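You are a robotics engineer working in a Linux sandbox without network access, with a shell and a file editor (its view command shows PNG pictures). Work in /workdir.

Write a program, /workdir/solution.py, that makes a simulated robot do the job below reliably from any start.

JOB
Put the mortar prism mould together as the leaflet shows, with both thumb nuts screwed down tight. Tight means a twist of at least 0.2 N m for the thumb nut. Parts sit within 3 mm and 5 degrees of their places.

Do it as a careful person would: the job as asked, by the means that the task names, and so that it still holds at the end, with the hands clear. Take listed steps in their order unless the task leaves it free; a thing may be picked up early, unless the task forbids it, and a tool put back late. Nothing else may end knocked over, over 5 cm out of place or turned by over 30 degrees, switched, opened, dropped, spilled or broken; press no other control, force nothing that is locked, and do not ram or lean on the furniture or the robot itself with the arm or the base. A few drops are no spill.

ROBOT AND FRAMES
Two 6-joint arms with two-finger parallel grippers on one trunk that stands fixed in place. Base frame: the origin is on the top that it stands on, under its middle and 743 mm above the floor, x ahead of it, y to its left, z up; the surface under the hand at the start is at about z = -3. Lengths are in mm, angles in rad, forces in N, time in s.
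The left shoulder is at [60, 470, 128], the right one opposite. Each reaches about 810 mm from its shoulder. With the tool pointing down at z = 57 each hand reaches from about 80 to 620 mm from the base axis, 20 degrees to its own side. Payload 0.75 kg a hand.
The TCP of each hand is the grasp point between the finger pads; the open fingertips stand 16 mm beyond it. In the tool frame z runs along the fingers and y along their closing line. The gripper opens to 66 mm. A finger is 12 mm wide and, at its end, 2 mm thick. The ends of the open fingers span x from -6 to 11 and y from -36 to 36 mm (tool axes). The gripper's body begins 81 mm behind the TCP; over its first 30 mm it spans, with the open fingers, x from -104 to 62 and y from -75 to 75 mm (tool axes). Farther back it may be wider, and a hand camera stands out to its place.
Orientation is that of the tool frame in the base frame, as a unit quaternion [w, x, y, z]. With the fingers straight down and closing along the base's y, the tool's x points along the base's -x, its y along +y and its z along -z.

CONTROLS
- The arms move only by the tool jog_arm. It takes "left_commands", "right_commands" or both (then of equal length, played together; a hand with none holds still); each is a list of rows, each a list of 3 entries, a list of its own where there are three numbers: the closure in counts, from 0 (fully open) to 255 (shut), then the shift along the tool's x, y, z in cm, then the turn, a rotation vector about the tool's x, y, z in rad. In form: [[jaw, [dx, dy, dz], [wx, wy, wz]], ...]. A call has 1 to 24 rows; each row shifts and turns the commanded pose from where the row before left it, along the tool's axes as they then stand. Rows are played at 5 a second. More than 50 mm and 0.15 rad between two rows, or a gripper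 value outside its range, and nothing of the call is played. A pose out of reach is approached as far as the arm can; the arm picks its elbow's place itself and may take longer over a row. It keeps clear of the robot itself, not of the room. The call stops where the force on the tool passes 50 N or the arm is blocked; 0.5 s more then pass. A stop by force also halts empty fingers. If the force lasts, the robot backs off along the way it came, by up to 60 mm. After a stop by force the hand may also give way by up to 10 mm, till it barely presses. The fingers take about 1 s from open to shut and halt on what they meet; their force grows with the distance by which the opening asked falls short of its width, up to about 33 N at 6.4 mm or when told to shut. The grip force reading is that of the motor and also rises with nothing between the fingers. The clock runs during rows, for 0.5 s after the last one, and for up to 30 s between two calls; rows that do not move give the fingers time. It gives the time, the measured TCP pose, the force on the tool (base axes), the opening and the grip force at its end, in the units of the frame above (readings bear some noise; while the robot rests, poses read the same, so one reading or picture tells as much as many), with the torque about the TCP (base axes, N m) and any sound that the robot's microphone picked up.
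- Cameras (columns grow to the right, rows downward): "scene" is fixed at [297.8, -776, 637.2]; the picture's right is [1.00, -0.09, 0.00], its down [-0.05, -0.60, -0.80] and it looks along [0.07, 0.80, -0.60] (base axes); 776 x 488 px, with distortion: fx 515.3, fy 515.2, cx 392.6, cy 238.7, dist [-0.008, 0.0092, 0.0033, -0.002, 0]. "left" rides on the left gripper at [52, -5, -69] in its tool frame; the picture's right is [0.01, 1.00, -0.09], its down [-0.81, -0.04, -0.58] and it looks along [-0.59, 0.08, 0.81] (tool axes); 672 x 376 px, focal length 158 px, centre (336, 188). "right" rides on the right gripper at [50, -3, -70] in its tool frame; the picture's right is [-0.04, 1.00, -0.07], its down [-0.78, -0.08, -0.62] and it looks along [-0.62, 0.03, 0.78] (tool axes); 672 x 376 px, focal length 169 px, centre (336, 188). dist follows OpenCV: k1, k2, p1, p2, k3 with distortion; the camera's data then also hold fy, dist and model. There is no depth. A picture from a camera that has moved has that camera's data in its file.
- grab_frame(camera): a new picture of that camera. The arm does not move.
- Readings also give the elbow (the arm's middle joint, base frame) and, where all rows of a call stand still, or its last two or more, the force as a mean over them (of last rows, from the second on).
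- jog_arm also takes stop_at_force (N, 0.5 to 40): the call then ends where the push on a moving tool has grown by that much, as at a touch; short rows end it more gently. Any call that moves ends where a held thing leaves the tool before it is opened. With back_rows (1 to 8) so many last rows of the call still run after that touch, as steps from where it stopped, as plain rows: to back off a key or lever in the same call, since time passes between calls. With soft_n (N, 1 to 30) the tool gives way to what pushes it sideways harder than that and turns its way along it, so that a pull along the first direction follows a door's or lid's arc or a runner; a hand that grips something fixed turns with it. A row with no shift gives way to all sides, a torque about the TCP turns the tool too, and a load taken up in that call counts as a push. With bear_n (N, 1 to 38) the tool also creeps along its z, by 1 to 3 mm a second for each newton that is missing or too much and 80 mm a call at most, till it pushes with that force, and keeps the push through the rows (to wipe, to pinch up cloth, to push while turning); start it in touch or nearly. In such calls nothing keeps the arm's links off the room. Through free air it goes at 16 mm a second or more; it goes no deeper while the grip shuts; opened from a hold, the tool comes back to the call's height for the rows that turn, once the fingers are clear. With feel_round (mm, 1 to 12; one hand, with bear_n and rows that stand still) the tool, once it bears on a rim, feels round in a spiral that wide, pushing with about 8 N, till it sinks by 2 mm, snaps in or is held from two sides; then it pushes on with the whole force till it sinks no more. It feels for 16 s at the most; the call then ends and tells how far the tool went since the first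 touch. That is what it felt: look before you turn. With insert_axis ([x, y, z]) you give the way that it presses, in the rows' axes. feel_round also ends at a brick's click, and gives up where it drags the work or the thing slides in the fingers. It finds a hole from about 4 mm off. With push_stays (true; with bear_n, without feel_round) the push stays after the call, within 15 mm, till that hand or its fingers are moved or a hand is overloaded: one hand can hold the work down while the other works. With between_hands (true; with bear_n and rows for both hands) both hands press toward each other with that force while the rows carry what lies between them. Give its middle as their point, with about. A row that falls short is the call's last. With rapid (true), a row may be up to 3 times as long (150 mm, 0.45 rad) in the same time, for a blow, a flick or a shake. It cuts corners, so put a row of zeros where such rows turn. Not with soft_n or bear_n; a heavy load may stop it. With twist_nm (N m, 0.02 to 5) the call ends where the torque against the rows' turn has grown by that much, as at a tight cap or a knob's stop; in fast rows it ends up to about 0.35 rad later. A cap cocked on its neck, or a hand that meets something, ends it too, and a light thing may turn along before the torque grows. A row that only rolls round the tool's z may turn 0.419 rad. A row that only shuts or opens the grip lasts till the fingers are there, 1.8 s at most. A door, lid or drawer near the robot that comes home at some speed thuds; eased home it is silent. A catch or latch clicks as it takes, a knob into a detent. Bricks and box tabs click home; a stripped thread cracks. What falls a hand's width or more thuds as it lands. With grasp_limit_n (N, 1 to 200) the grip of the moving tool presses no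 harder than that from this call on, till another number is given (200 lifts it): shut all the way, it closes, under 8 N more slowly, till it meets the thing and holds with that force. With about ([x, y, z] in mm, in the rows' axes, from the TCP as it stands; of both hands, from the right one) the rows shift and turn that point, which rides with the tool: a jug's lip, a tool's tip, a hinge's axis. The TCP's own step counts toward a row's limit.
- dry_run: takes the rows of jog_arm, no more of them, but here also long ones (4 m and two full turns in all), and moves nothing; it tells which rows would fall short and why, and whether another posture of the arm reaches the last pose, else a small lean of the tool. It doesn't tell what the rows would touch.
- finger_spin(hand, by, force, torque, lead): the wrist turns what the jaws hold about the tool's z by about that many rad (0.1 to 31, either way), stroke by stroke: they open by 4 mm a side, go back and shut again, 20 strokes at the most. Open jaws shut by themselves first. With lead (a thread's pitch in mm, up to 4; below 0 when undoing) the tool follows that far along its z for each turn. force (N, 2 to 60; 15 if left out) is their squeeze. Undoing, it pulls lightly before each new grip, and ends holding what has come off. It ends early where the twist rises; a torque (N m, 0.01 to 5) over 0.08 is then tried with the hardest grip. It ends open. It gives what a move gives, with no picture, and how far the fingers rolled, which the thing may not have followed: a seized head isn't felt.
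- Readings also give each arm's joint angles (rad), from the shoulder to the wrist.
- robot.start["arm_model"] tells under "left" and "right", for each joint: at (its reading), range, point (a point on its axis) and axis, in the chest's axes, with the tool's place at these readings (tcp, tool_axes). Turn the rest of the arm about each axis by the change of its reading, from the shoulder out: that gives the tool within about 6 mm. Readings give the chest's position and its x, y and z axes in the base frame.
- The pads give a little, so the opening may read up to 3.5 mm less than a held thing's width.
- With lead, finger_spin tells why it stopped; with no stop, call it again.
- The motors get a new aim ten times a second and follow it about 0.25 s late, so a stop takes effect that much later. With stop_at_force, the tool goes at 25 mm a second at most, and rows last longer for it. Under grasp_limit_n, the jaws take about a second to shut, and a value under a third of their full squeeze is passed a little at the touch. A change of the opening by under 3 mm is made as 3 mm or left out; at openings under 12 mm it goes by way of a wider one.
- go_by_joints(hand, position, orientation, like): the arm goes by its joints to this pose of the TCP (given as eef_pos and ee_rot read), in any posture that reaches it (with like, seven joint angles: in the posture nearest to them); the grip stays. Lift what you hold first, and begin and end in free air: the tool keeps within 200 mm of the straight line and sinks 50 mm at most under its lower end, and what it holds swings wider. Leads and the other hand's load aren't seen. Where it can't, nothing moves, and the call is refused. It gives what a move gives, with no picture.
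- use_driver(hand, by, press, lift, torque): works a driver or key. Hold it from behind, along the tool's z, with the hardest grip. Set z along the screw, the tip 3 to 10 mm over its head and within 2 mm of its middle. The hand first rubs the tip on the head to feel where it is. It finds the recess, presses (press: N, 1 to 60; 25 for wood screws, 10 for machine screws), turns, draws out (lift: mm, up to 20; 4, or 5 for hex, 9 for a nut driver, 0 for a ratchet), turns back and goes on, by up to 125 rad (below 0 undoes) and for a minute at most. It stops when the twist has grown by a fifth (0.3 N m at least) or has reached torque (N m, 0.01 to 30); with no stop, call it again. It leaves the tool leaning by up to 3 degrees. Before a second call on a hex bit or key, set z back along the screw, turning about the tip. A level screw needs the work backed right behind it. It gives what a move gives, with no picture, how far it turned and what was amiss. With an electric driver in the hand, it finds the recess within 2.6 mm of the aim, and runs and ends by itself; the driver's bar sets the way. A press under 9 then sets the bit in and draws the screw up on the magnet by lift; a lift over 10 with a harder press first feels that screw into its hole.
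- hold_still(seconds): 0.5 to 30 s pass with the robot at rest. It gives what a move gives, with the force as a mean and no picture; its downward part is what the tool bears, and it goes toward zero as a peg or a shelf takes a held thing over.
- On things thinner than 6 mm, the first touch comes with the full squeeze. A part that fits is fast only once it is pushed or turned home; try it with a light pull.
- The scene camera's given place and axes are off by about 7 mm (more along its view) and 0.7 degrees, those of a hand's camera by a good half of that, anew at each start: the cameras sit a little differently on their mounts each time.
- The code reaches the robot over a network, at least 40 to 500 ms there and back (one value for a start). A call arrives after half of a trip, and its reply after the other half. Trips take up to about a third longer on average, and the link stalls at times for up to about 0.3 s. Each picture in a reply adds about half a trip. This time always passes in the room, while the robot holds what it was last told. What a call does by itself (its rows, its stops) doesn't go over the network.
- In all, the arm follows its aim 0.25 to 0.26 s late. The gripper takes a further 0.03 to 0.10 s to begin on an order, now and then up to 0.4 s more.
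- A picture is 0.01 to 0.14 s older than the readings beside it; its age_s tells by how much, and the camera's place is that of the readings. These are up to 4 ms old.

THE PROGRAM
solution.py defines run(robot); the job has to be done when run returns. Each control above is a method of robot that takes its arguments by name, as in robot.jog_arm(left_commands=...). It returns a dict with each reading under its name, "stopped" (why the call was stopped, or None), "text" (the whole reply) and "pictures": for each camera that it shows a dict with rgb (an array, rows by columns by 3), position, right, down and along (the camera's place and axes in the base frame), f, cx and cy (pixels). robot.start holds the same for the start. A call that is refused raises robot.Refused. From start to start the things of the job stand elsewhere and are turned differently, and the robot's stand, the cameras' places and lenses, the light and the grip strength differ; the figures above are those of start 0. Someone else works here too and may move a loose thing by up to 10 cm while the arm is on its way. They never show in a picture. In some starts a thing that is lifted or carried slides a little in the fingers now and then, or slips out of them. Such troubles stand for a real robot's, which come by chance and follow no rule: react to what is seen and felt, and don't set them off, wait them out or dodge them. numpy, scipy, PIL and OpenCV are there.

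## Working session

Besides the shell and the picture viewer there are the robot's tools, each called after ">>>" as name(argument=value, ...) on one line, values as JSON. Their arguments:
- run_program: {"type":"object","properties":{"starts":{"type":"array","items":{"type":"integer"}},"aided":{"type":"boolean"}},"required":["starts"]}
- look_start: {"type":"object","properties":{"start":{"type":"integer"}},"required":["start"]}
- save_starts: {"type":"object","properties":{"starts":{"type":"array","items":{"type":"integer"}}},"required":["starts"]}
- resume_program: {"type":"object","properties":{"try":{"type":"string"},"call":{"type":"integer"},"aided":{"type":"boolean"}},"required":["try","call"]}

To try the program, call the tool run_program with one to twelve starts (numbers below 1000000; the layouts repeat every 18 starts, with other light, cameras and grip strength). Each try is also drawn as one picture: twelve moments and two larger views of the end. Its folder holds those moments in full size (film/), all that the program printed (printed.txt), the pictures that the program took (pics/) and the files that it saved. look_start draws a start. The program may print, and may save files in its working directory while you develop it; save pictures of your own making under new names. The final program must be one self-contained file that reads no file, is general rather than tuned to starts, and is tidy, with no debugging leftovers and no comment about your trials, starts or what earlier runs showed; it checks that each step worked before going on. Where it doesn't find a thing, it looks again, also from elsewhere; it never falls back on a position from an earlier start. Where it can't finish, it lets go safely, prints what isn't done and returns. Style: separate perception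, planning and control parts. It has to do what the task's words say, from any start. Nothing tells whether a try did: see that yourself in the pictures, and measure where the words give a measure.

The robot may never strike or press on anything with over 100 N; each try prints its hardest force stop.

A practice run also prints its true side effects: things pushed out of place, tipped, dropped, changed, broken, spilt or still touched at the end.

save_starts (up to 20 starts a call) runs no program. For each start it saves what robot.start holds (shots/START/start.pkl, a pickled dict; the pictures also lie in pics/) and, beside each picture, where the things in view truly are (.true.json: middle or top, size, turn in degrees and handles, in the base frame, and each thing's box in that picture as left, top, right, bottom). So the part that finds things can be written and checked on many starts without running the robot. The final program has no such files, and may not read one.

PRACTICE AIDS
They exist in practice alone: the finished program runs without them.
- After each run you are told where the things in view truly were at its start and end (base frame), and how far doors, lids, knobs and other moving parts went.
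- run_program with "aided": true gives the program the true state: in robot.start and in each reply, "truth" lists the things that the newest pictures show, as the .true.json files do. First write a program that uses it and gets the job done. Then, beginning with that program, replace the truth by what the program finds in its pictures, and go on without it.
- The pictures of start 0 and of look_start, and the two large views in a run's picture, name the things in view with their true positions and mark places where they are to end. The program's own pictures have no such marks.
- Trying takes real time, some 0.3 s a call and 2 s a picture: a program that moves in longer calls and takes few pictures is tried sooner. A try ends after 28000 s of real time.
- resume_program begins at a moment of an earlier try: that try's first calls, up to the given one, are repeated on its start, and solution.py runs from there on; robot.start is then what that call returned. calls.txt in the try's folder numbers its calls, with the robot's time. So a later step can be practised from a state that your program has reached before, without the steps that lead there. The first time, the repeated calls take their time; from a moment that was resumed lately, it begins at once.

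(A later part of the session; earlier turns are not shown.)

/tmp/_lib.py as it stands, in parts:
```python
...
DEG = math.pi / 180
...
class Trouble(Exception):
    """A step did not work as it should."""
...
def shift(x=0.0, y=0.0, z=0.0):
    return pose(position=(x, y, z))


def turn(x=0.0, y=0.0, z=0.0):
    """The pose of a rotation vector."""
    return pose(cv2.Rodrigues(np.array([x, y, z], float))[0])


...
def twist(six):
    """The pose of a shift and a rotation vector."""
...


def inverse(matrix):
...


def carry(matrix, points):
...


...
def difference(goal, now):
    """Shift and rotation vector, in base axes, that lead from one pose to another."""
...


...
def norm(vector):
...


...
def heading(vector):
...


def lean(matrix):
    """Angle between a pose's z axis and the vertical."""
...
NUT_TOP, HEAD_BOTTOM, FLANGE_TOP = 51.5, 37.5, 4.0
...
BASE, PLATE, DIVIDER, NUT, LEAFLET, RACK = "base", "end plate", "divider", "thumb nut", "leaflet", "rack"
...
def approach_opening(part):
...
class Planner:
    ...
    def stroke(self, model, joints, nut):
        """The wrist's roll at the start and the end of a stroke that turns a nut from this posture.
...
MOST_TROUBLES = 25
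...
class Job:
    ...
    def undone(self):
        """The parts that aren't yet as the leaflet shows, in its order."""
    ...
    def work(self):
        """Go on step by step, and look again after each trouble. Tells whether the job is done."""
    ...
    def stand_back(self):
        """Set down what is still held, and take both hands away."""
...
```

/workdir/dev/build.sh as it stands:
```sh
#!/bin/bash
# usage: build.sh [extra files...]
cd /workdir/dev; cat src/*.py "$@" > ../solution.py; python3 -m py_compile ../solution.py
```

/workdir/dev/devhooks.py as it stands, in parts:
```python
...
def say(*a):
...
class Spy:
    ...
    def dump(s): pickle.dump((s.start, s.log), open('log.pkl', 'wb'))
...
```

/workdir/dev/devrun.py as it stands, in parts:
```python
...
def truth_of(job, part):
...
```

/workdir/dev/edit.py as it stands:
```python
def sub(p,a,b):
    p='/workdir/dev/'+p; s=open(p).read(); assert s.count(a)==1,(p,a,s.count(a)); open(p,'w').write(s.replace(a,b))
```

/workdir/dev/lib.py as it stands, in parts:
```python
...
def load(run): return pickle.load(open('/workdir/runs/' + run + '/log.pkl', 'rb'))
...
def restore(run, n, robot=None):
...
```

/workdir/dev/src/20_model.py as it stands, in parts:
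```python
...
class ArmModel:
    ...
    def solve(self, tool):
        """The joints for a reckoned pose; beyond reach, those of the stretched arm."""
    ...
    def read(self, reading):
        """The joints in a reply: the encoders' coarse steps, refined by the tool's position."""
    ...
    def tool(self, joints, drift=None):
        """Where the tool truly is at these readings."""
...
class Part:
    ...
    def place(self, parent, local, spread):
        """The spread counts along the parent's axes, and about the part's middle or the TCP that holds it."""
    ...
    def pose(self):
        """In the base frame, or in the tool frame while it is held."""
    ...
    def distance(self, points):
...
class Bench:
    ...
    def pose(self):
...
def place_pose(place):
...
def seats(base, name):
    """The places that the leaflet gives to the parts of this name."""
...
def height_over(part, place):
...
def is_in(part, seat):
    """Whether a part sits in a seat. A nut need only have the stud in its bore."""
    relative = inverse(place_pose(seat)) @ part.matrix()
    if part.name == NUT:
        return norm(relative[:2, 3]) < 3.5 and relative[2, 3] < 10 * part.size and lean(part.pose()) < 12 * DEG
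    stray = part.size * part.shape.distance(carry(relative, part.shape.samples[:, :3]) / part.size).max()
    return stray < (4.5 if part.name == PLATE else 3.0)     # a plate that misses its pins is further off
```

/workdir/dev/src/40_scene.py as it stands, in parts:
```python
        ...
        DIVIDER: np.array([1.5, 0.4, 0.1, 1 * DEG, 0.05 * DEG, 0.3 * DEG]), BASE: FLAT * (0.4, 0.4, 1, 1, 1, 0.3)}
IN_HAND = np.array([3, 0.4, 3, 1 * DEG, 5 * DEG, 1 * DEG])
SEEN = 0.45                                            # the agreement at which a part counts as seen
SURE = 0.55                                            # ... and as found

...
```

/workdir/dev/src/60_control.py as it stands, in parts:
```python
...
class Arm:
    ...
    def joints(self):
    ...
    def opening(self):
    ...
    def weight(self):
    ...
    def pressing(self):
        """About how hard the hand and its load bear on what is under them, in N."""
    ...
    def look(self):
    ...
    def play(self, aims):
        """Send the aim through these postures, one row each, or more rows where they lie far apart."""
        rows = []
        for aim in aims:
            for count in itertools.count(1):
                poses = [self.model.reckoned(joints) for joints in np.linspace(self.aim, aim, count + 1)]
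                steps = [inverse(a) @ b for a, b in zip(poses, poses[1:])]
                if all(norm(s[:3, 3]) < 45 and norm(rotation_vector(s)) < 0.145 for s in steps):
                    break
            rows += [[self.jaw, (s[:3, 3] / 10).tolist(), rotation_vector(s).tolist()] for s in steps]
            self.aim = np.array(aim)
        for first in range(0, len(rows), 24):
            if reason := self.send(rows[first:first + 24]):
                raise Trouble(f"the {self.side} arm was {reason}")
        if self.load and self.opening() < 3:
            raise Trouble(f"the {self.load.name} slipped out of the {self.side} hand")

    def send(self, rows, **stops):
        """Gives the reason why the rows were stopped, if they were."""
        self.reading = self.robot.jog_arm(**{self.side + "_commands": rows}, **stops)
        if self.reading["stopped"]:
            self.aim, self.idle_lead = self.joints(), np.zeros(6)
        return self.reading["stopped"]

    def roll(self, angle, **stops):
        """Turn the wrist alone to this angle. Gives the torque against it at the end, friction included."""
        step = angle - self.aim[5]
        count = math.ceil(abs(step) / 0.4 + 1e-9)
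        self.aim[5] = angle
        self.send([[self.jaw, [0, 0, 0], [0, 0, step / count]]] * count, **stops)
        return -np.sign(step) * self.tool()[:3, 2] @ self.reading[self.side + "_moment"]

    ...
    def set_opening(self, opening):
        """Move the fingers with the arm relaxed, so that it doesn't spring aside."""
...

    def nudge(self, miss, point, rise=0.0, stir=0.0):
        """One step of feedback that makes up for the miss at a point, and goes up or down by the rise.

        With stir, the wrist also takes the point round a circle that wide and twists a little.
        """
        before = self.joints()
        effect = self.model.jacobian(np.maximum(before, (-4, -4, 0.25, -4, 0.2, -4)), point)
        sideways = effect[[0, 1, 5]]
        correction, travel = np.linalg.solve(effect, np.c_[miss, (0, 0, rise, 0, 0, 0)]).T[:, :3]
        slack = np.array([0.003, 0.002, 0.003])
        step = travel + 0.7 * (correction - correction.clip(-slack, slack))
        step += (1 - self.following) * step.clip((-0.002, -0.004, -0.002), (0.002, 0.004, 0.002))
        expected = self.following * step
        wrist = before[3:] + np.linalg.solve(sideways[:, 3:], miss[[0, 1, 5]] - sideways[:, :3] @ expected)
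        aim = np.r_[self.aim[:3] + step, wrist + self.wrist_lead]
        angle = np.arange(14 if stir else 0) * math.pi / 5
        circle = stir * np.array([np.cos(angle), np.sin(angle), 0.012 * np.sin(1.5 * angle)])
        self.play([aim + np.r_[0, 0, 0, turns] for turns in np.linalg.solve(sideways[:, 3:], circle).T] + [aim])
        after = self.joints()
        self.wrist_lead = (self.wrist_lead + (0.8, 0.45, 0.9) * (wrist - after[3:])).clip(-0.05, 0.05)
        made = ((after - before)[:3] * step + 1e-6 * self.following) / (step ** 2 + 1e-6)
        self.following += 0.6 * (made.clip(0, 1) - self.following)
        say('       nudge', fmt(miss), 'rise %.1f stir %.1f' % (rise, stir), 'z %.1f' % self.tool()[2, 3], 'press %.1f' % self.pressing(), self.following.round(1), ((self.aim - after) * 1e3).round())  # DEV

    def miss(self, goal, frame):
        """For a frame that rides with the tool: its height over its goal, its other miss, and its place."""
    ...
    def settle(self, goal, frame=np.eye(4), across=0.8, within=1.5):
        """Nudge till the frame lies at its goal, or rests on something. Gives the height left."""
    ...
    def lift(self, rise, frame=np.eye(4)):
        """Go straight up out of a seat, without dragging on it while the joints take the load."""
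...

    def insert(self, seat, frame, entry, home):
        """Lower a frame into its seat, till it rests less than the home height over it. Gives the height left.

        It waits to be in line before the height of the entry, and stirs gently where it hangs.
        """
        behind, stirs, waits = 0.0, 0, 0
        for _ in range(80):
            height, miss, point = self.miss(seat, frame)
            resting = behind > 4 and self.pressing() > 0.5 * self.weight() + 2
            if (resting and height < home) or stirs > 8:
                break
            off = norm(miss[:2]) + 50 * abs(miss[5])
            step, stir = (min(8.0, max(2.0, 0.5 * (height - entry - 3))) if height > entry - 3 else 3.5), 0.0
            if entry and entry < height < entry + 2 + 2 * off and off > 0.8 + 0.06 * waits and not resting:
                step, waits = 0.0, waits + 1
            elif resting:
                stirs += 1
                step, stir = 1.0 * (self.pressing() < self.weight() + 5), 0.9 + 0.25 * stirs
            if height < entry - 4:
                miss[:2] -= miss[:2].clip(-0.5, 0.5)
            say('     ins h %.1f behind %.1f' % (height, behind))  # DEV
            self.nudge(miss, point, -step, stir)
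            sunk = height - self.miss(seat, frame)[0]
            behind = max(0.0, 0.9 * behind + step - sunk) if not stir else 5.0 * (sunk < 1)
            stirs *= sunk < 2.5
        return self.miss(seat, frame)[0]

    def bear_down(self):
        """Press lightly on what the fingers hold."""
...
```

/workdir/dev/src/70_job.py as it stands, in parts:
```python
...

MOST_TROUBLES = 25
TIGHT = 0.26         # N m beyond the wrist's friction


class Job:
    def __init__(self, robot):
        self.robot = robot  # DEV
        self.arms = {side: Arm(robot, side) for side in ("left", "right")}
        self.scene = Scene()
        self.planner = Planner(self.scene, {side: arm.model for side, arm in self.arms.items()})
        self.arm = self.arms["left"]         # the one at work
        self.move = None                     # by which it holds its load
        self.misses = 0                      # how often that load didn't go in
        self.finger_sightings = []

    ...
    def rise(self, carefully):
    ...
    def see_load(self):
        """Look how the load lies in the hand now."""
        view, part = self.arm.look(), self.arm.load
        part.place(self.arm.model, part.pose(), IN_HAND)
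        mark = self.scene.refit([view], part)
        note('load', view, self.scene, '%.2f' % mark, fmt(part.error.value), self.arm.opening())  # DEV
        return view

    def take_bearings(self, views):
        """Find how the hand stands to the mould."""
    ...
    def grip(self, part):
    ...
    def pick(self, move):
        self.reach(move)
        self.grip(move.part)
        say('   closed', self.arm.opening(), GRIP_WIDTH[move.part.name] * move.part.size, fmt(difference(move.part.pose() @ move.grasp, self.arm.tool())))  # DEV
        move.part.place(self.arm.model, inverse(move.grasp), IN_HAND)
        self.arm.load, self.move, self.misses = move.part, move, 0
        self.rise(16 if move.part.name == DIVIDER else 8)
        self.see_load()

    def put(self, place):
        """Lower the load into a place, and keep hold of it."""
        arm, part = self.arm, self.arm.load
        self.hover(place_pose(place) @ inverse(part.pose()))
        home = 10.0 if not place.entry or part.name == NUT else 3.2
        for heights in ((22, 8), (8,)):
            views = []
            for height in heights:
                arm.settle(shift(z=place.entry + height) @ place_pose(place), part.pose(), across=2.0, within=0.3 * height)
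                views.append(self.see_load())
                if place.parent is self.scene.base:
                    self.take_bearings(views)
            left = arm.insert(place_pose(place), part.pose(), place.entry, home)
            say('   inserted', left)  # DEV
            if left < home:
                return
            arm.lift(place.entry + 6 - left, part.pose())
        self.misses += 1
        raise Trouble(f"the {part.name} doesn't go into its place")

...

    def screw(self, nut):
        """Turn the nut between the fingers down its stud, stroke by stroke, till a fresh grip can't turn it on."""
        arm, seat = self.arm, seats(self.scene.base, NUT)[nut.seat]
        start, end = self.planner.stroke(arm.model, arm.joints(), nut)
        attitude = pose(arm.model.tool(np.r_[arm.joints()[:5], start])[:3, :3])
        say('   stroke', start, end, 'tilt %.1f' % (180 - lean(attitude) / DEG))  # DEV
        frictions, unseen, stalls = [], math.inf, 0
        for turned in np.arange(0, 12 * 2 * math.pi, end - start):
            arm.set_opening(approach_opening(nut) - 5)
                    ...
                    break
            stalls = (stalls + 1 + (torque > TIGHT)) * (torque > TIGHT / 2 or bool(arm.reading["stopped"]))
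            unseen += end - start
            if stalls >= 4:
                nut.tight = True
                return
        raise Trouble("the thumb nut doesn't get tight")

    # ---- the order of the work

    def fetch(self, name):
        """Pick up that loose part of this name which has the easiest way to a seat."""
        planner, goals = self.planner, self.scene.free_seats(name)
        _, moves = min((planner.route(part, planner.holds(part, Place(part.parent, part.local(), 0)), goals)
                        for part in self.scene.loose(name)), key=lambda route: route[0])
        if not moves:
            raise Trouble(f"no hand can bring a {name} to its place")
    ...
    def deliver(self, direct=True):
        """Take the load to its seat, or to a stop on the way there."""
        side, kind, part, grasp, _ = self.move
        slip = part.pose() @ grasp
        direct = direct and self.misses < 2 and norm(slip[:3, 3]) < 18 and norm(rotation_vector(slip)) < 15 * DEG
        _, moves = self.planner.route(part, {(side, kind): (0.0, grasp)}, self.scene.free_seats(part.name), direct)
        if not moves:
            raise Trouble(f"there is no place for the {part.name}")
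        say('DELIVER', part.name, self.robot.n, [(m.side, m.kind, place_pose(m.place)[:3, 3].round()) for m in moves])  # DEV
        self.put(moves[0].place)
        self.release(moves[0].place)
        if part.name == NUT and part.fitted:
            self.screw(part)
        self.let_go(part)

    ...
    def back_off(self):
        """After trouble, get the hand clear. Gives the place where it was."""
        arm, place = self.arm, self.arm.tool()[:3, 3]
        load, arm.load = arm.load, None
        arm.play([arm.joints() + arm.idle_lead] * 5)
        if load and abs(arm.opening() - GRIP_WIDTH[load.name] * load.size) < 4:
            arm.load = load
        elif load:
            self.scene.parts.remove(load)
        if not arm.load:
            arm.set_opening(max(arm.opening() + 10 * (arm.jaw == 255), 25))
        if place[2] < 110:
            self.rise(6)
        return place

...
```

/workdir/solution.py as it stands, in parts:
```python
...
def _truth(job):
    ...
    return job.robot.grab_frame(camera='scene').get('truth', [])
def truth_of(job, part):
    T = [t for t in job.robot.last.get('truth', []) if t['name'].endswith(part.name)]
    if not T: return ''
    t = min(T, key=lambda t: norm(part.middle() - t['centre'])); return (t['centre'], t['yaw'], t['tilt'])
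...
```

View /tmp/a.png

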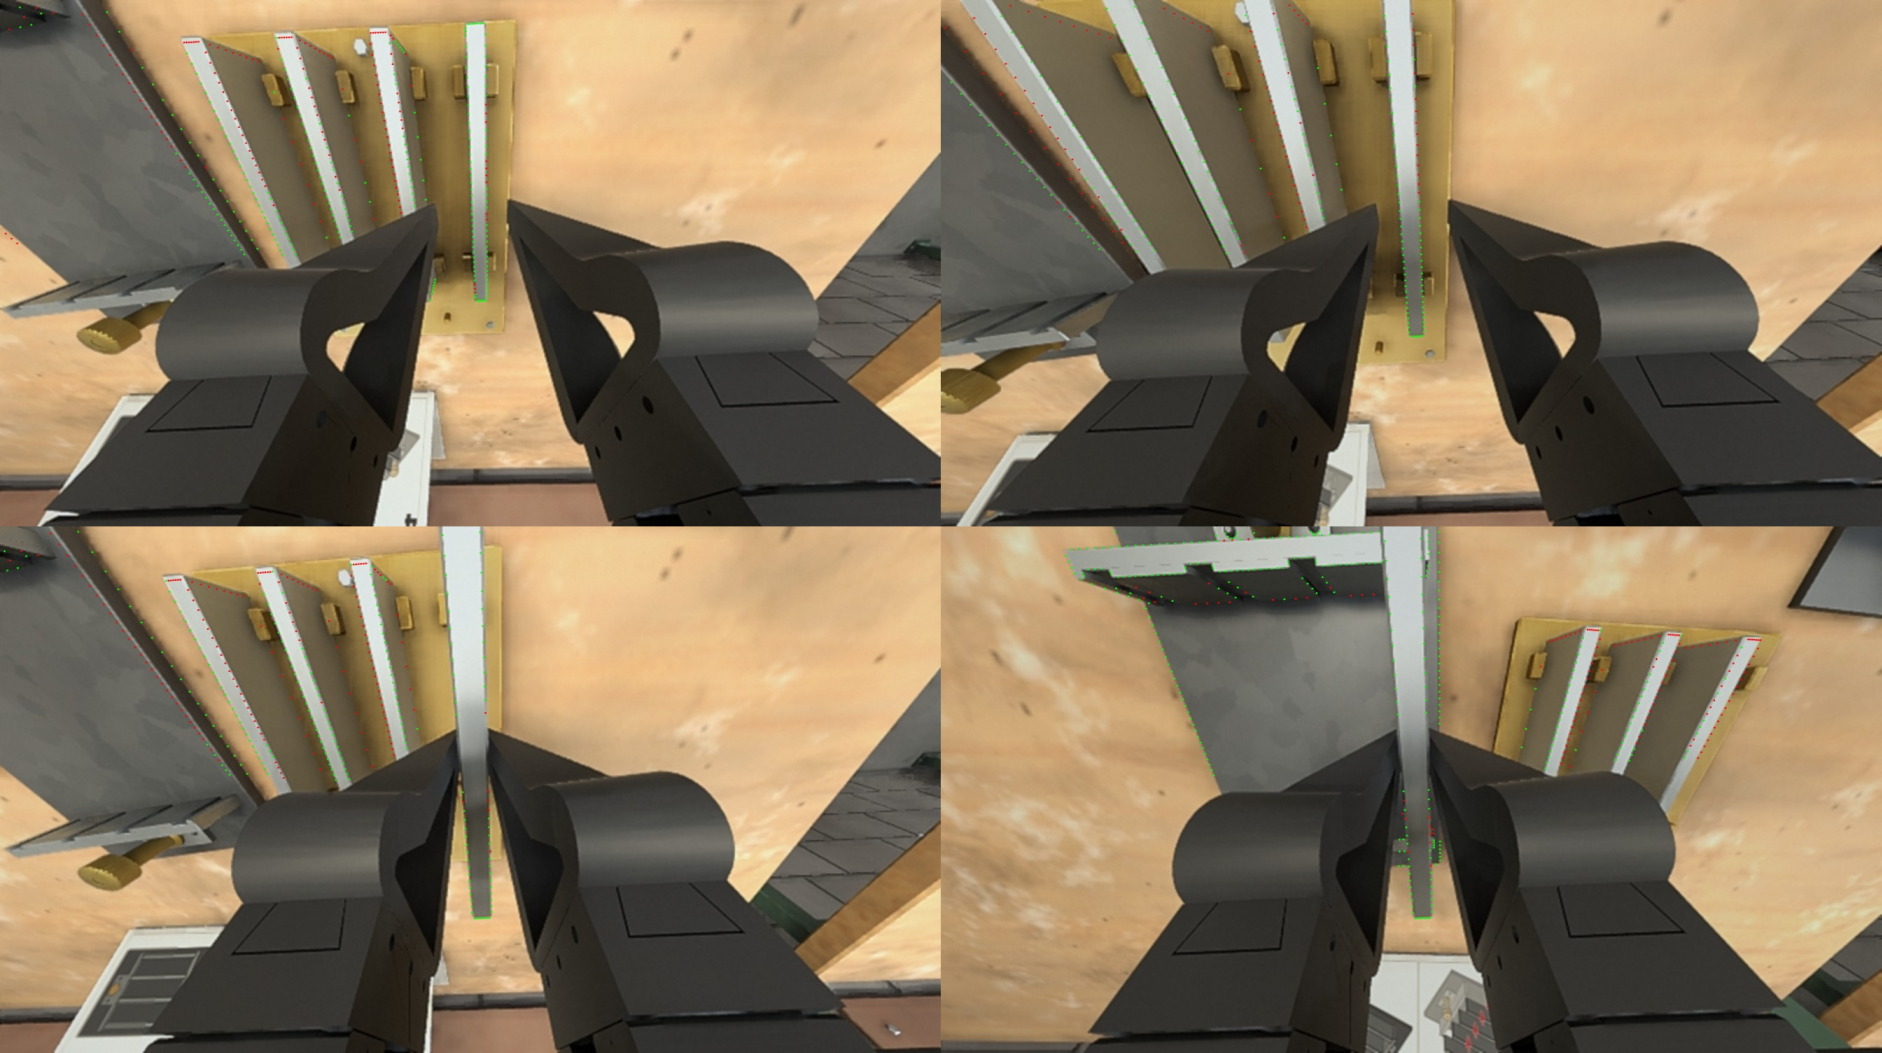

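```bash
cd /workdir/dev; cat > /tmp/e1.py <<'EOF'
from edit import sub
C, J, S, M = 'src/60_control.py', 'src/70_job.py', 'src/40_scene.py', 'src/20_model.py'
sub(C, '''        for first in range(0, len(rows), 24):
            if reason := self.send(rows[first:first + 24]):
                raise Trouble(f"the {self.side} arm was {reason}")
        if self.load and self.opening() < 3:
            raise Trouble(f"the {self.load.name} slipped out of the {self.side} hand")

    def send(self, rows, **stops):
        """Gives the reason why the rows were stopped, if they were."""
        self.reading = self.robot.jog_arm(**{self.side + "_commands": rows}, **stops)
        if self.reading["stopped"]:
            self.aim, self.idle_lead = self.joints(), np.zeros(6)
        return self.reading["stopped"]

    def roll(self, angle, **stops):
''', '''        for first in range(0, len(rows), 24):
            self.send(rows[first:first + 24])

    def send(self, rows):
        self.reading = self.robot.jog_arm(**{self.side + "_commands": rows})
        if self.reading["stopped"]:
            self.aim, self.idle_lead = self.joints(), np.zeros(6)
            raise Trouble(f"the {self.side} arm was {self.reading['stopped']}")
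        if self.load and self.opening() < 3:
            raise Trouble(f"the {self.load.name} slipped out of the {self.side} hand")

    def roll(self, angle):
''')
sub(C, "[0, 0, step / count]]] * count, **stops)", "[0, 0, step / count]]] * count)")
sub(C, '''    def nudge(self, miss, point, rise=0.0, stir=0.0):
        """One step of feedback that makes up for the miss at a point, and goes up or down by the rise.

        With stir, the wrist also takes the point round a circle that wide and twists a little.
''', '''    def nudge(self, miss, point, rise=0.0, stir=np.zeros((2, 2))):
        """One step of feedback that makes up for the miss at a point, and goes up or down by the rise.

        With stir, the wrist also takes the point round an ellipse with those half axes and twists a little.
''')
sub(C, '''        angle = np.arange(14 if stir else 0) * math.pi / 5
        circle = stir * np.array([np.cos(angle), np.sin(angle), 0.012 * np.sin(1.5 * angle)])
        self.play([aim + np.r_[0, 0, 0, turns] for turns in np.linalg.solve(sideways[:, 3:], circle).T] + [aim])
''', '''        angle = np.arange(14 * stir.any()) * math.pi / 5
        loop = np.vstack([stir @ [np.sin(angle), np.cos(angle)], 0.012 * norm(stir[:, 1]) * np.sin(1.5 * angle)])
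        self.play([aim + np.r_[0, 0, 0, turns] for turns in np.linalg.solve(sideways[:, 3:], loop).T] + [aim])
''')
sub(C, "(rise, stir), 'z", "(rise, norm(stir[:, 0])), 'z")
sub(C, '''    def insert(self, seat, frame, entry, home):
        """Lower a frame into its seat, till it rests less than the home height over it. Gives the height left.

        It waits to be in line before the height of the entry, and stirs gently where it hangs.
        """
        behind, stirs, waits = 0.0, 0, 0
''', '''    def insert(self, seat, frame, entry, home, grooved):
        """Lower a frame into its seat, till it rests less than the home height over it. Gives the height left.

        It waits to be in line before the height of the entry, and stirs gently where it hangs. A part
        that catches at the mouth of a groove tips in the fingers unfelt, so there it always stirs lengthwise.
        """
        behind, stirs, waits, sweeps = 0.0, 0, 0, [7.0, 5.5, 4.0] * grooved
''')
sub(C, '''            step, stir = (min(8.0, max(2.0, 0.5 * (height - entry - 3))) if height > entry - 3 else 3.5), 0.0
''', '''            step, stir = (min(8.0, max(2.0, 0.5 * (height - entry - 3))) if height > entry - 3 else 3.5), np.zeros(2)
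''')
sub(C, '''            elif resting:
                stirs += 1
                step, stir = 1.0 * (self.pressing() < self.weight() + 5), 0.9 + 0.25 * stirs
            if height < entry - 4:
                miss[:2] -= miss[:2].clip(-0.5, 0.5)
''', '''            elif resting:
                stirs += 1
                step, stir[:] = 1.0 * (self.pressing() < self.weight() + 5), 0.9 + 0.25 * stirs
            elif sweeps and height < entry - 1:
                step, stir[:] = 1.5, (sweeps.pop(), 1.5)
            if height < entry - 4:
                miss[:2] -= miss[:2].clip(-0.5, 0.5)
                miss *= not grooved
''')
sub(C, '''            self.nudge(miss, point, -step, stir)
            sunk = height - self.miss(seat, frame)[0]
            behind = max(0.0, 0.9 * behind + step - sunk) if not stir else 5.0 * (sunk < 1)
''', '''            self.nudge(miss, point, -step, turn(z=heading(seat[:, 0]))[:2, :2] * stir)
            sunk = height - self.miss(seat, frame)[0]
            behind = 5.0 * (sunk < 1) if resting else max(0.0, 0.9 * behind + step - sunk)
''')
sub(M, '''    stray = part.size * part.shape.distance(carry(relative, part.shape.samples[:, :3]) / part.size).max()
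    return stray < (4.5 if part.name == PLATE else 3.0)     # a plate that misses its pins is further off
''', '''    stray = part.size * part.shape.distance(carry(relative, part.shape.samples[:, :3]) / part.size).max()
    return stray < 4.5                       # what misses its pins or grooves is further off
''')
sub(S, '''IN_HAND = np.array([3, 0.4, 3, 1 * DEG, 5 * DEG, 1 * DEG])
''', '''IN_HAND = np.array([3, 0.4, 3, 1 * DEG, 5 * DEG, 1 * DEG])
EDGE_ON = IN_HAND * (0.003, 1, 1, 0.2, 0.002, 1)       # a held divider hardly shows a slide along it, or a pitch
''')
sub(J, '''        part.place(self.arm.model, part.pose(), IN_HAND)
        mark = self.scene.refit''', '''        part.place(self.arm.model, part.pose(), EDGE_ON if part.name == DIVIDER and not self.misses else IN_HAND)
        mark = self.scene.refit''')
sub(J, '''        move.part.place(self.arm.model, inverse(move.grasp), IN_HAND)
''', '''        offset = difference(inverse(self.arm.tool()) @ move.part.pose() @ move.grasp, np.eye(4))
        move.part.place(self.arm.model, twist(offset * (1, 0, 1, 0, 1, 0)) @ inverse(move.grasp), IN_HAND)
''')
sub(J, '''            left = arm.insert(place_pose(place), part.pose(), place.entry, home)
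            say('   inserted', left)  # DEV
            if left < home:
                return
            arm.lift(place.entry + 6 - left, part.pose())
        self.misses += 1
        raise''', '''            left = arm.insert(place_pose(place), part.pose(), place.entry, home, grooved)
            say('   inserted', left)  # DEV
            if left < home:
                return
            self.misses += MOST_MISSES if grooved else 1
            arm.lift(place.entry + 6 - left, part.pose())
            if grooved:
                self.see_load()
                break
        raise''')
sub(J, '''        home = 10.0 if not place.entry or part.name == NUT else 3.2
''', '''        home = 10.0 if not place.entry or part.name == NUT else 3.2
        grooved = part.name == DIVIDER and place.entry > 0
''')
sub(J, "self.misses < 2 and", "self.misses < MOST_MISSES and")
sub(J, '''MOST_TROUBLES = 25
''', '''MOST_TROUBLES = 25
MOST_MISSES = 4      # after which a part that doesn't go in is set down and taken anew
''')
a = open(J).read(); i, j = a.index('    def screw(self, nut):'), a.index('    # ---- the order of the work')
open(J, 'w').write(a[:i] + '''    def turn_nut(self, start, end, stride, friction):
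        """One stroke. It ends where the nut holds against it, and then gives the torques of the last strides."""
        torques = []
        for angle in np.linspace(start, end, 1 + math.ceil((end - start) / stride))[1:]:
            torque = self.arm.roll(angle) - friction
            say('     turn %.1f torque %.2f' % (angle, torque), self.arm.reading[self.arm.side + '_eef_pos'], self.arm.reading[self.arm.side + '_ft_force'], self.arm.opening())  # DEV
            torques = (torques + [torque]) * bool(torque > TIGHT / 2)
            if len(torques) > 2 or is_tight(torques):
                break
        return torques

    def screw(self, nut):
        """Turn the nut between the fingers down its stud, stroke by stroke, till it is tight.

        Near the end the strides are short, since pads that slip for long walk off the head.
        """
        arm, seat = self.arm, seats(self.scene.base, NUT)[nut.seat]
        start, end = self.planner.stroke(arm.model, arm.joints(), nut)
        attitude = pose(arm.model.tool(np.r_[arm.joints()[:5], start])[:3, :3])
        say('   stroke', start, end, 'tilt %.1f' % (180 - lean(attitude) / DEG))  # DEV
        frictions, unseen, stalls = [], math.inf, 0
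        for turned in np.arange(0, 12 * 2 * math.pi, end - start):
            arm.set_opening(approach_opening(nut) - 5)
            frictions.append(arm.roll(start))
            if unseen > 4:
                self.take_bearings([arm.look()])
                unseen = 0.0
                say('     height %.1f' % height_over(nut, seat), truth_of(self, nut))  # DEV
            height = np.clip(height_over(nut, seat), 0, 8)
            head = carry(place_pose(seat), (0, 0, height + nut.size * (NUT_TOP + HEAD_BOTTOM) / 2))
            arm.settle(shift(*head) @ attitude, shift(z=9 - 0.7 * height), across=0.7)
            self.grip(nut)
            if turned < 10:
                arm.bear_down()
            torques = self.turn_nut(start, end, 3.0 if height > 3.5 and turned < 20 else 0.25, np.median(frictions))
            unseen, stalls = unseen + end - start, (stalls + 1) * bool(torques)
            if height < 4 and (is_tight(torques) or stalls > 4):
                nut.tight = True
                return
            if stalls > 4:
                break
        raise Trouble("the thumb nut doesn't get tight")

''' + a[j:])
sub(J, '''

class Job:''', '''

def is_tight(torques):
    """The readings scatter: it takes two that are high enough, or one that is well so."""
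    return sum(int(torque > TIGHT) + int(torque > 1.3 * TIGHT) for torque in torques) > 1


class Job:''')
sub(J, '''        if not arm.load:
            arm.set_opening(max(arm.opening() + 10 * (arm.jaw == 255), 25))
''', '''        if not arm.load and arm.jaw == 255 and arm.opening() > 3:
            arm.set_opening(arm.opening() + 12)
''')
EOF
PYTHONPATH=. python3 /tmp/e1.py; grep -n "def set_opening" -A8 src/60_control.py; sed -n 310,320p ../runs/017_start2/calls.txt | cut -c1-120; grep -c . ../runs/017_start2/calls.txt
```

```text
95:    def set_opening(self, opening):
96-        """Move the fingers with the arm relaxed, so that it doesn't spring aside."""
97-        self.play([self.joints() + self.idle_lead])
98-        self.wrist_lead = self.idle_lead[3:].copy()
99-        self.choose_opening(opening)
100-        self.play([self.aim] * 2)
101-
102-    def sag_lead(self, joints):
103-        """The lead with which the joints bear the load."""
310 448.7 s jog_arm
311 452.4 s jog_arm
312 452.5 s grab_frame
313 453.5 s jog_arm
314 454.4 s jog_arm
315 455.9 s jog_arm
316 457.9 s jog_arm
317 458.7 s jog_arm
318 460.0 s jog_arm
319 461.6 s jog_arm
320 461.7 s grab_frame
1539
```

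```bash
cd /workdir/dev; cat > /tmp/e1.py <<'EOF'
from edit import sub
C = 'src/60_control.py'
sub(C, '''        """Move the fingers with the arm relaxed, so that it doesn't spring aside."""
        self.play([self.joints() + self.idle_lead])
''', '''        """Move the fingers with the arm relaxed, so that it doesn't spring aside. The wrist's roll stays."""
        self.play([np.r_[(self.joints() + self.idle_lead)[:5], self.aim[5]]])
''')
EOF
PYTHONPATH=. python3 /tmp/e1.py
cat > devrun.py <<'EOF'
_t0 = time.time(); RESUME = '/workdir/runs/017_start2/job_0647.pkl'; MOST_TROUBLES = 8
def run(robot):
    robot = Spy(robot); resume = robot.start['t'] > 1
    try:
        job = restore(RESUME, robot) if resume else Job(robot)
        if resume: robot.n = int(RESUME[-8:-4])
        done = job.work(); job.stand_back()
        say('END', done, job.undone(), robot.n, robot.t, 'real %.0f' % (time.time() - _t0)); print('END', done, job.undone())
    except Exception:
        import traceback; say(traceback.format_exc()); raise
    finally: robot.dump()
EOF
./build.sh devhooks.py devrun.py; df -h /workdir | tail -1
```

```text
/dev/vda        252G  6.3G   75G   8% /
```

>>> resume_program(try="017_start2", call=647, aided=true)

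```text
start 2: the program crashed; ended at 836 s after 0 calls; force stops 0; side effects: none; picture: runs/018_start2/film.png
truly, at the start (base frame, mm): mould base middle [275.0, 34.0, 10.0], turned 8.0 degrees; end plate middle [334.0, -202.0, 14.0], turned -111.0 degrees; end plate middle [263.0, -392.0, 14.0], turned -159.0 degrees; mould divider middle [279.0, 339.0, 23.0], turned 2.0 degrees; mould divider middle [281.0, 293.0, 23.0], turned 2.0 degrees; mould divider middle [283.0, 248.0, 23.0], turned 2.0 degrees; mould divider middle [284.0, 203.0, 23.0], turned 2.0 degrees; thumb nut middle [478.0, 46.0, 7.0], turned 170.0 degrees; thumb nut middle [488.0, 188.0, 7.0], turned -116.0 degrees; leaflet middle [649.0, 74.0, 129.0], turned -88.0 degrees
truly, at the end (base frame, mm): mould base middle [275.0, 34.0, 10.0], turned 8.0 degrees; end plate middle [375.0, 48.0, 28.0], turned 8.0 degrees; end plate middle [174.0, 20.0, 28.0], turned -172.0 degrees; mould divider middle [279.0, 339.0, 23.0], turned 2.0 degrees; mould divider middle [281.0, 293.0, 23.0], turned 2.0 degrees; mould divider middle [283.0, 248.0, 23.0], turned 2.0 degrees; mould divider middle [284.0, 203.0, 23.0], turned 2.0 degrees; thumb nut middle [383.0, 49.0, 39.0], turned -154.0 degrees; thumb nut middle [166.0, 19.0, 39.0], turned 36.0 degrees; leaflet middle [652.0, 73.0, 129.0], turned -89.0 degrees
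Traceback (most recent call last):
  File "solution.py", line 2047, in run
    job = restore(RESUME, robot) if resume else Job(robot)
          ^^^^^^^
NameError: name 'restore' is not defined
```

```bash
cd /workdir/dev; grep -n "^def \|^class " devhooks.py
```

```text
5:def say(*a):
7:def fmt(six):
9:def six(T): return np.r_[T[:3, 3], rotation_vector(T)]
10:def draw(view, parts, name=None, z=2):
21:class Spy:
32:def note(tag, view, scene, *a):
```

```bash
cd /workdir/dev; python3 - <<'EOF'
a = open('../runs/017_start2/solution.py').read()
top = a[a.index('def truth_of(job, part):'):a.index('_t0 = time.time()')]
r = open('devrun.py').read()
open('devrun.py', 'w').write(top + r)
EOF
./build.sh devhooks.py devrun.py; grep -c . devrun.py
```

```text
35
```

>>> resume_program(try="017_start2", call=647, aided=true)

```text
start 2: the program crashed; ended at 867 s after 28 calls; force stops 0; side effects: prism wall is still touched; picture: runs/019_start2/film.png
truly, at the start (base frame, mm): mould base middle [275.0, 34.0, 10.0], turned 8.0 degrees; end plate middle [334.0, -202.0, 14.0], turned -111.0 degrees; end plate middle [263.0, -392.0, 14.0], turned -159.0 degrees; mould divider middle [279.0, 339.0, 23.0], turned 2.0 degrees; mould divider middle [281.0, 293.0, 23.0], turned 2.0 degrees; mould divider middle [283.0, 248.0, 23.0], turned 2.0 degrees; mould divider middle [284.0, 203.0, 23.0], turned 2.0 degrees; thumb nut middle [478.0, 46.0, 7.0], turned 170.0 degrees; thumb nut middle [488.0, 188.0, 7.0], turned -116.0 degrees; leaflet middle [649.0, 74.0, 129.0], turned -88.0 degrees
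truly, at the end (base frame, mm): mould base middle [275.0, 34.0, 10.0], turned 8.0 degrees; end plate middle [375.0, 48.0, 28.0], turned 8.0 degrees; end plate middle [174.0, 20.0, 28.0], turned -172.0 degrees; mould divider middle [264.0, 109.0, 76.0], turned 8.0 degrees; mould divider middle [281.0, 293.0, 23.0], turned 2.0 degrees; mould divider middle [283.0, 248.0, 23.0], turned 2.0 degrees; mould divider middle [284.0, 203.0, 23.0], turned 2.0 degrees; thumb nut middle [383.0, 49.0, 39.0], turned -154.0 degrees; thumb nut middle [166.0, 19.0, 39.0], turned 36.0 degrees; leaflet middle [652.0, 73.0, 129.0], turned -89.0 degrees
Traceback (most recent call last):
  File "solution.py", line 2073, in run
    done = job.work(); job.stand_back()
  File "solution.py", line 1982, in work
    self.step()
    ~~~~~~~~~^^
  File "solution.py", line 1948, in step
    self.deliver()
    ~~~~~~~~~~~~^^
  File "solution.py", line 1923, in deliver
    self.put(moves[0].place)
    ~~~~~~~~^^^^^^^^^^^^^^^^
  File "solution.py", line 1826, in put
    left = arm.insert(place_pose(place), part.pose(), place.entry, home, grooved)
  File "solution.py", line 1617, in insert
    behind, stirs, waits, sweeps = 0.0, 0, 0, [7.0, 5.5, 4.0] * grooved
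                                              ~~~~~~~~~~~~~~~~^~~~~~~~~
TypeError: can't multiply sequence by non-int of type 'numpy.bool'
```

```bash
cd /workdir/dev; sed -i 's/grooved = part.name == DIVIDER and place.entry > 0/grooved = bool(part.name == DIVIDER and place.entry)/' src/70_job.py; ./build.sh devhooks.py devrun.py
```

```text
(no output)
```

>>> resume_program(try="017_start2", call=647, aided=true)

```text
start 2: the program crashed; ended at 926 s after 59 calls; force stops 0; side effects: prism wall is still touched; picture: runs/020_start2/film.png
truly, at the start (base frame, mm): mould base middle [275.0, 34.0, 10.0], turned 8.0 degrees; end plate middle [334.0, -202.0, 14.0], turned -111.0 degrees; end plate middle [263.0, -392.0, 14.0], turned -159.0 degrees; mould divider middle [279.0, 339.0, 23.0], turned 2.0 degrees; mould divider middle [281.0, 293.0, 23.0], turned 2.0 degrees; mould divider middle [283.0, 248.0, 23.0], turned 2.0 degrees; mould divider middle [284.0, 203.0, 23.0], turned 2.0 degrees; thumb nut middle [478.0, 46.0, 7.0], turned 170.0 degrees; thumb nut middle [488.0, 188.0, 7.0], turned -116.0 degrees; leaflet middle [649.0, 74.0, 129.0], turned -88.0 degrees
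truly, at the end (base frame, mm): mould base middle [275.0, 34.0, 10.0], turned 8.0 degrees; end plate middle [375.0, 48.0, 28.0], turned 8.0 degrees; end plate middle [174.0, 20.0, 28.0], turned -172.0 degrees; mould divider middle [263.0, 105.0, 76.0], turned 7.0 degrees; mould divider middle [281.0, 293.0, 23.0], turned 2.0 degrees; mould divider middle [283.0, 248.0, 23.0], turned 2.0 degrees; mould divider middle [284.0, 203.0, 23.0], turned 2.0 degrees; thumb nut middle [383.0, 49.0, 39.0], turned -154.0 degrees; thumb nut middle [166.0, 19.0, 39.0], turned 36.0 degrees; leaflet middle [652.0, 73.0, 129.0], turned -89.0 degrees
Trouble: the divider doesn't go into its place.
Traceback (most recent call last):
  File "solution.py", line 1982, in work
    self.step()
    ~~~~~~~~~^^
  File "solution.py", line 1948, in step
    self.deliver()
    ~~~~~~~~~~~~^^
  File "solution.py", line 1923, in deliver
    self.put(moves[0].place)
    ~~~~~~~~^^^^^^^^^^^^^^^^
  File "solution.py", line 1835, in put
    raise Trouble(f"the {part.name} doesn't go into its place")
<run_path>.Trouble: the divider doesn't go into its place

During handling of the above exception, another exception occurred:

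Traceback (most recent call last):
  File "solution.py", line 2073, in run
    done = job.work(); job.stand_back()
  File "solution.py", line 1989, in work
    say('TROUBLE', self.robot.n, trouble); report(self)  # DEV
                                           ~~~~~~^^^^^^
  File "solution.py", line 2048, in report
    for t in _truth(job):
             ^^^^^^
NameError: name '_truth' is not defined
```

```bash
cd /workdir/dev; python3 - <<'EOF'
r = open('devrun.py').read()
open('devrun.py', 'w').write('''def _truth(job):
    if 'truth' not in job.robot.start: return []
    return job.robot.grab_frame(camera='scene').get('truth', [])
''' + r)
EOF
cut -c1-175 ../runs/020_start2/out.txt | grep -v "ins h" | head -70; cat > tr.py <<'EOF'
exec(open('/workdir/dev/lib.py').read())
st,log=load(sys.argv[1]); name=sys.argv[2]; a,b=int(sys.argv[3]),int(sys.argv[4])
for i in range(a,min(b,len(log))):
    n,k,r=log[i]; side='left' if 'left_commands' in k or k.get('camera')=='left' else 'right'
    T=[t for t in r.get('truth',[]) if name in t['name']]; p=np.array(r[side+'_eef_pos'])
    t=min(T,key=lambda t:norm(p-t['centre'])) if T else None
    print(i+1,n[:4],p,r[side+'_ft_force'],r[side+'_moment'],r[side+'_gripper_width'],(t['centre'],t['yaw'],t['tilt']) if t else '')
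EOF
python3 tr.py 020_start2 divider 24 60
```

```text
SAVED 647 t=0 real 1
ROUTE divider 647 [277.68 337.26  19.5 ] [('left', (0, 10), array([262., 104.,   5.]))]
       swung left [-0.5   0.05  1.96 -0.03  1.26 -0.44] [277.8 333.6 106.2 | 4.99 -169.94 1.01]
  [000] pick 0.65 [-1.2 1.2 0.1 | -0.00 -0.02 -0.20] [-0.2 -0.1 0.8 | 0.01 0.03 -0.00]
       nudge [1.6 5.0 -0.0 | 0.39 -0.03 -1.47] rise -14.0 stir 0.0 z 94.9 press -2.8 [0.8 0.3 0.8] [ 8. 25. -7. 17.  1. 17.]
       nudge [5.8 -2.3 -0.0 | -0.46 -0.60 -0.44] rise -14.0 stir 0.0 z 80.4 press -2.7 [0.9 0.7 0.9] [ 7. 25. -6. 17. -4. 18.]
       nudge [2.8 -1.8 -0.0 | -0.47 -0.31 -0.32] rise -10.7 stir 0.0 z 69.8 press -3.2 [0.9 0.9 0.9] [ 8. 27. -5. 15. -5. 24.]
       nudge [1.2 -1.0 -0.0 | -0.36 0.07 -0.37] rise -3.8 stir 0.0 z 66.2 press -3.4 [0.9 0.8 1. ] [ 7. 30. -5. 13. -5. 30.]
  [001] pick 0.67 [-1.0 1.2 0.1 | -0.02 -0.03 -0.38] [-0.2 -0.1 0.9 | -0.07 -0.00 -0.00]
       nudge [0.5 -1.1 -0.0 | -0.38 0.37 -0.54] rise -14.0 stir 0.0 z 52.0 press -3.1 [0.9 0.9 1. ] [ 7. 32. -7. 14. -5. 27.]
       nudge [1.7 -0.9 -0.0 | -0.23 0.18 -0.05] rise -14.0 stir 0.0 z 37.4 press -3.7 [0.9 0.9 1. ] [  7.  32. -10.  14.  -5.  29.]
       nudge [1.5 -1.2 -0.0 | -0.31 0.22 -0.25] rise -4.9 stir 0.0 z 30.9 press -3.9 [0.9 1.  1. ] [  7.  32. -15.  15.   3.  17.]
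   closed 9.5 9.860635072005163 [2.4 -0.5 0.1 | 0.12 0.56 0.43]
       nudge [0.0 0.0 0.0 | 0.00 0.00 0.00] rise 5.0 stir 0.0 z 30.9 press -9.1 [0.  0.2 0. ] [  9.   3. -20.  14.   4.  17.]
       nudge [-1.3 0.4 0.0 | 0.31 0.54 0.36] rise 5.0 stir 0.0 z 35.7 press -13.7 [0.  0.7 0. ] [  9.   7. -30.  13.   6.  14.]
       nudge [-2.0 0.9 0.0 | 0.71 1.30 0.26] rise 5.0 stir 0.0 z 38.2 press -15.3 [0.  0.8 0.1] [  9.   6. -41.  13.  11.  10.]
       nudge [-2.6 1.1 0.0 | 0.87 1.49 0.20] rise 5.0 stir 0.0 z 44.3 press -15.6 [0.  0.7 0.6] [  9.   3. -33.  12.   3.  10.]
       nudge [-6.1 3.3 0.0 | 0.98 1.57 0.14] rise 5.0 stir 0.0 z 50.6 press -15.5 [0.  0.9 0.8] [  8.   4. -33.  13.   6.  16.]
  [002] load 0.79 [0.0 0.1 0.0 | 0.01 0.00 -0.33] 9.5
SAVED 667 t=858 real 21
DELIVER divider 667 [('left', (0, 10), array([262., 104.,   5.]))]
       swung left [-1.02  0.49  1.37 -0.09  1.34 -1.04] [263.2 106.0 113.3 | 12.24 -170.90 1.57]
       nudge [-1.3 -2.0 -0.0 | 0.35 0.75 -0.81] rise -11.0 stir 0.0 z 103.9 press -7.3 [0.5 0.8 0.2] [-1. -2. -6. -6.  0. 28.]
       nudge [-0.4 0.7 -0.0 | -0.05 -0.13 -1.04] rise -5.0 stir 0.0 z 102.4 press -3.0 [0.5 0.8 0.1] [-1. -0.  6. -4.  3. 23.]
  [003] load 0.60 [0.0 0.4 0.1 | 0.01 -0.00 0.50] 9.5
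  [004] bearings 0.73 [0.0 1.1 -0.0 | 0.00 -0.00 0.28] [0.2 -0.6 -0.5 | 0.10 0.13 0.07]
       nudge [-0.1 2.1 -0.0 | 0.22 -0.43 0.94] rise -13.3 stir 0.0 z 90.2 press -2.4 [0.5 0.9 0.6] [-1. -1. 11. -5.  0. 15.]
       nudge [5.3 -8.0 -0.0 | -2.24 -1.63 0.55] rise -5.1 stir 0.0 z 84.4 press -3.5 [0.5 1.  0.8] [-0. -2.  9. -7. -8. 16.]
       nudge [2.3 -4.2 -0.0 | -1.20 -0.68 -0.00] rise 0.0 stir 0.0 z 82.8 press -3.8 [0.5 0.4 0.8] [-0. -4.  7. -6. -4. 18.]
  [005] load 0.65 [-0.0 -0.0 -0.0 | -0.00 -0.00 0.03] 9.5
  [006] bearings 0.67 [-0.1 0.4 -0.0 | 0.00 -0.00 0.09] [0.0 -0.3 -0.4 | 0.14 0.24 0.02]
       nudge [0.4 -1.1 -0.0 | -0.41 -0.36 -0.12] rise -2.7 stir 0.0 z 80.5 press -2.8 [0.5 0.3 0.9] [-0. -1.  6. -8. -5. 22.]
       nudge [0.2 -1.0 -0.0 | -0.27 -0.24 -0.21] rise -2.0 stir 0.0 z 77.5 press -2.6 [0.5 0.7 0.4] [-0. -4.  9. -9. -6. 26.]
       nudge [-0.5 -0.1 -0.0 | -0.25 -0.19 -0.27] rise -2.0 stir 0.0 z 74.0 press -3.7 [0.5 0.5 0.8] [  1.  -3.   4. -11.   4.  32.]
       nudge [0.6 -1.3 -0.0 | -0.30 -0.19 -0.33] rise -2.0 stir 0.0 z 74.0 press -0.3 [0.5 0.2 0.5] [ 1.  2.  6. -5. -4. 31.]
       nudge [1.0 1.0 -0.0 | 0.31 -0.23 -0.12] rise -2.0 stir 0.0 z 71.6 press -0.9 [0.5 0.5 0.7] [ 1.  3.  7.  0. -1. 30.]
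       nudge [1.4 0.3 -0.0 | 0.13 -0.33 -0.10] rise -1.5 stir 4.0 z 65.8 press -3.2 [0.5 0.8 0.9] [ 7. -1. -1. -0. -1. 18.]
       nudge [0.0 -0.0 -0.0 | -0.00 -0.00 0.00] rise -1.5 stir 5.5 z 64.2 press -4.7 [0.5 0.6 1. ] [ 8.  1. -3.  0.  1. 16.]
       nudge [0.0 -0.0 -0.0 | -0.00 -0.00 0.00] rise -1.5 stir 7.0 z 61.2 press -3.6 [0.5 0.8 0.6] [ 7. -3. -1. -3. -1. 17.]
       nudge [0.0 -0.0 -0.0 | -0.00 -0.00 0.00] rise -3.5 stir 0.0 z 59.3 press -0.1 [0.5 0.3 0.8] [ 7.  3. -3. -3.  8. 17.]
       nudge [0.0 -0.0 -0.0 | -0.00 -0.00 0.00] rise -3.5 stir 0.0 z 55.8 press 0.7 [0.5 0.7 0.4] [ 6.  3.  3. -3. -1. 18.]
       nudge [0.0 -0.0 -0.0 | -0.00 -0.00 0.00] rise -3.5 stir 0.0 z 55.7 press 4.3 [0.5 0.3 0.1] [ 6.  9.  9. -3. -4. 18.]
       nudge [0.0 -0.0 -0.0 | -0.00 -0.00 0.00] rise -3.5 stir 0.0 z 55.7 press 9.1 [0.5 0.1 0.1] [ 6. 16. 16. -3. -4. 19.]
       nudge [0.0 -0.0 -0.0 | -0.00 -0.00 0.00] rise -1.0 stir 1.2 z 55.7 press 10.5 [0.5 0.1 0.6] [ 4. 21. 15.  2.  2. 19.]
       nudge [0.0 -0.0 -0.0 | -0.00 -0.00 0.00] rise -0.0 stir 1.4 z 55.6 press 8.7 [0.5 0.1 0.6] [ 3. 20. 16.  1. -2. 16.]
       nudge [0.0 -0.0 -0.0 | -0.00 -0.00 0.00] rise -1.0 stir 1.6 z 55.5 press 13.0 [0.5 0.  0.6] [ 2. 23. 17.  4. -1. 14.]
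       nudge [0.0 -0.0 -0.0 | -0.00 -0.00 0.00] rise -0.0 stir 1.9 z 55.5 press 11.5 [0.5 0.  0.6] [ 1. 22. 19.  6. -3.  9.]
       nudge [0.0 -0.0 -0.0 | 0.00 -0.00 0.00] rise -0.0 stir 2.1 z 55.3 press 11.7 [0.5 0.  0.6] [ 1. 22. 17.  3.  1. 15.]
       nudge [0.0 -0.0 -0.0 | -0.00 -0.00 0.00] rise -0.0 stir 2.4 z 55.1 press 10.2 [0.5 0.  0.6] [-1. 22. 16.  6.  1. 10.]
       nudge [0.0 -0.0 -0.0 | 0.00 -0.00 0.00] rise -0.0 stir 2.7 z 54.7 press 12.1 [0.5 0.  0.6] [-1. 22. 15.  5.  4. 11.]
       nudge [0.0 -0.0 -0.0 | 0.00 -0.00 0.00] rise -0.0 stir 2.9 z 54.4 press 12.0 [0.5 0.  0.6] [-3. 23. 13.  7.  5. 10.]
       nudge [0.0 -0.0 -0.0 | 0.00 -0.00 0.00] rise -0.0 stir 3.1 z 54.2 press 11.9 [0.5 0.  0.6] [-3. 23. 13.  7.  6.  8.]
   inserted 19.257401994545017
       nudge [0.0 0.0 0.0 | 0.00 0.00 0.00] rise 5.0 stir 0.0 z 54.2 press 5.1 [0. 0. 0.] [-2. 11.  4.  4.  4. 13.]
       nudge [-0.0 -0.2 0.0 | -0.12 0.10 -0.16] rise 5.0 stir 0.0 z 54.2 press 2.2 [0. 0. 0.] [-2.  0. -5.  4.  4. 16.]
       nudge [-0.0 -0.2 0.0 | -0.12 0.10 -0.16] rise 5.0 stir 0.0 z 54.1 press -4.9 [0. 0. 0.] [ -1. -11. -14.   1.   4.  18.]
       nudge [-0.2 -0.2 0.0 | -0.17 0.22 -0.04] rise 5.0 stir 0.0 z 54.6 press -11.3 [0.  0.  0.1] [ -0. -22. -21.  -2.   3.  19.]
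       nudge [-0.2 -0.0 0.0 | -0.22 0.32 0.10] rise 5.0 stir 0.0 z 55.4 press -15.0 [0.  0.  0.3] [  1. -34. -27.  -3.   2.  23.]
       nudge [-0.3 0.2 0.0 | -0.33 0.36 -0.06] rise 5.0 stir 0.0 z 61.4 press -15.5 [0.2 0.5 0.7] [  2. -35. -27.  -9.  -3.  29.]
       nudge [-2.1 0.7 0.0 | -0.16 0.76 -0.22] rise 5.0 stir 0.0 z 68.5 press -14.3 [0.7 0.8 0.7] [ -2. -31. -29. -11.   8.  30.]
       nudge [-3.4 0.9 0.0 | 0.37 0.87 -0.23] rise 5.0 stir 0.0 z 75.8 press -12.9 [0.7 0.9 0.9] [ -2. -31. -24.  -7.  10.  22.]
       nudge [-2.1 4.0 0.0 | 1.16 0.40 0.33] rise 5.0 stir 0.0 z 83.0 press -12.9 [0.7 1.  0.9] [ -2. -31. -17.  -4.   6.  15.]
  [007] load 0.52 [-1.9 -0.4 4.0 | -0.27 5.59 -0.83] 9.5
TROUBLE 706 the divider doesn't go into its place
Traceback (most recent call last):
  File "solution.py", line 1982, in work
    self.step()
    ~~~~~~~~~^^
  File "solution.py", line 1948, in step
    self.deliver()
25 jog_ [261.6 111.1  91.9] [1.7, -0.5, -2.0] [-0.02, -0.02, -0.1] 9.5 ([259.0, 114.0, 83.0], 8.0, 3)
26 jog_ [264.  107.7  86.2] [0.3, 0.3, -3.1] [0.08, -0.03, -0.09] 9.5 ([262.0, 110.0, 78.0], 9.0, 1)
27 jog_ [265.3 105.   84.6] [1.5, -1.7, -3.4] [0.15, -0.07, -0.02] 9.5 ([263.0, 107.0, 76.0], 9.0, 0)Traceback (most recent call last):
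  File "/workdir/dev/tr.py", line 5, in <module>
    T=[t for t in r.get('truth',[]) if name in t['name']]; p=np.array(r[side+'_eef_pos'])
                                                                      ~^^^^^^^^^^^^^^^^^
KeyError: 'left_eef_pos'
```

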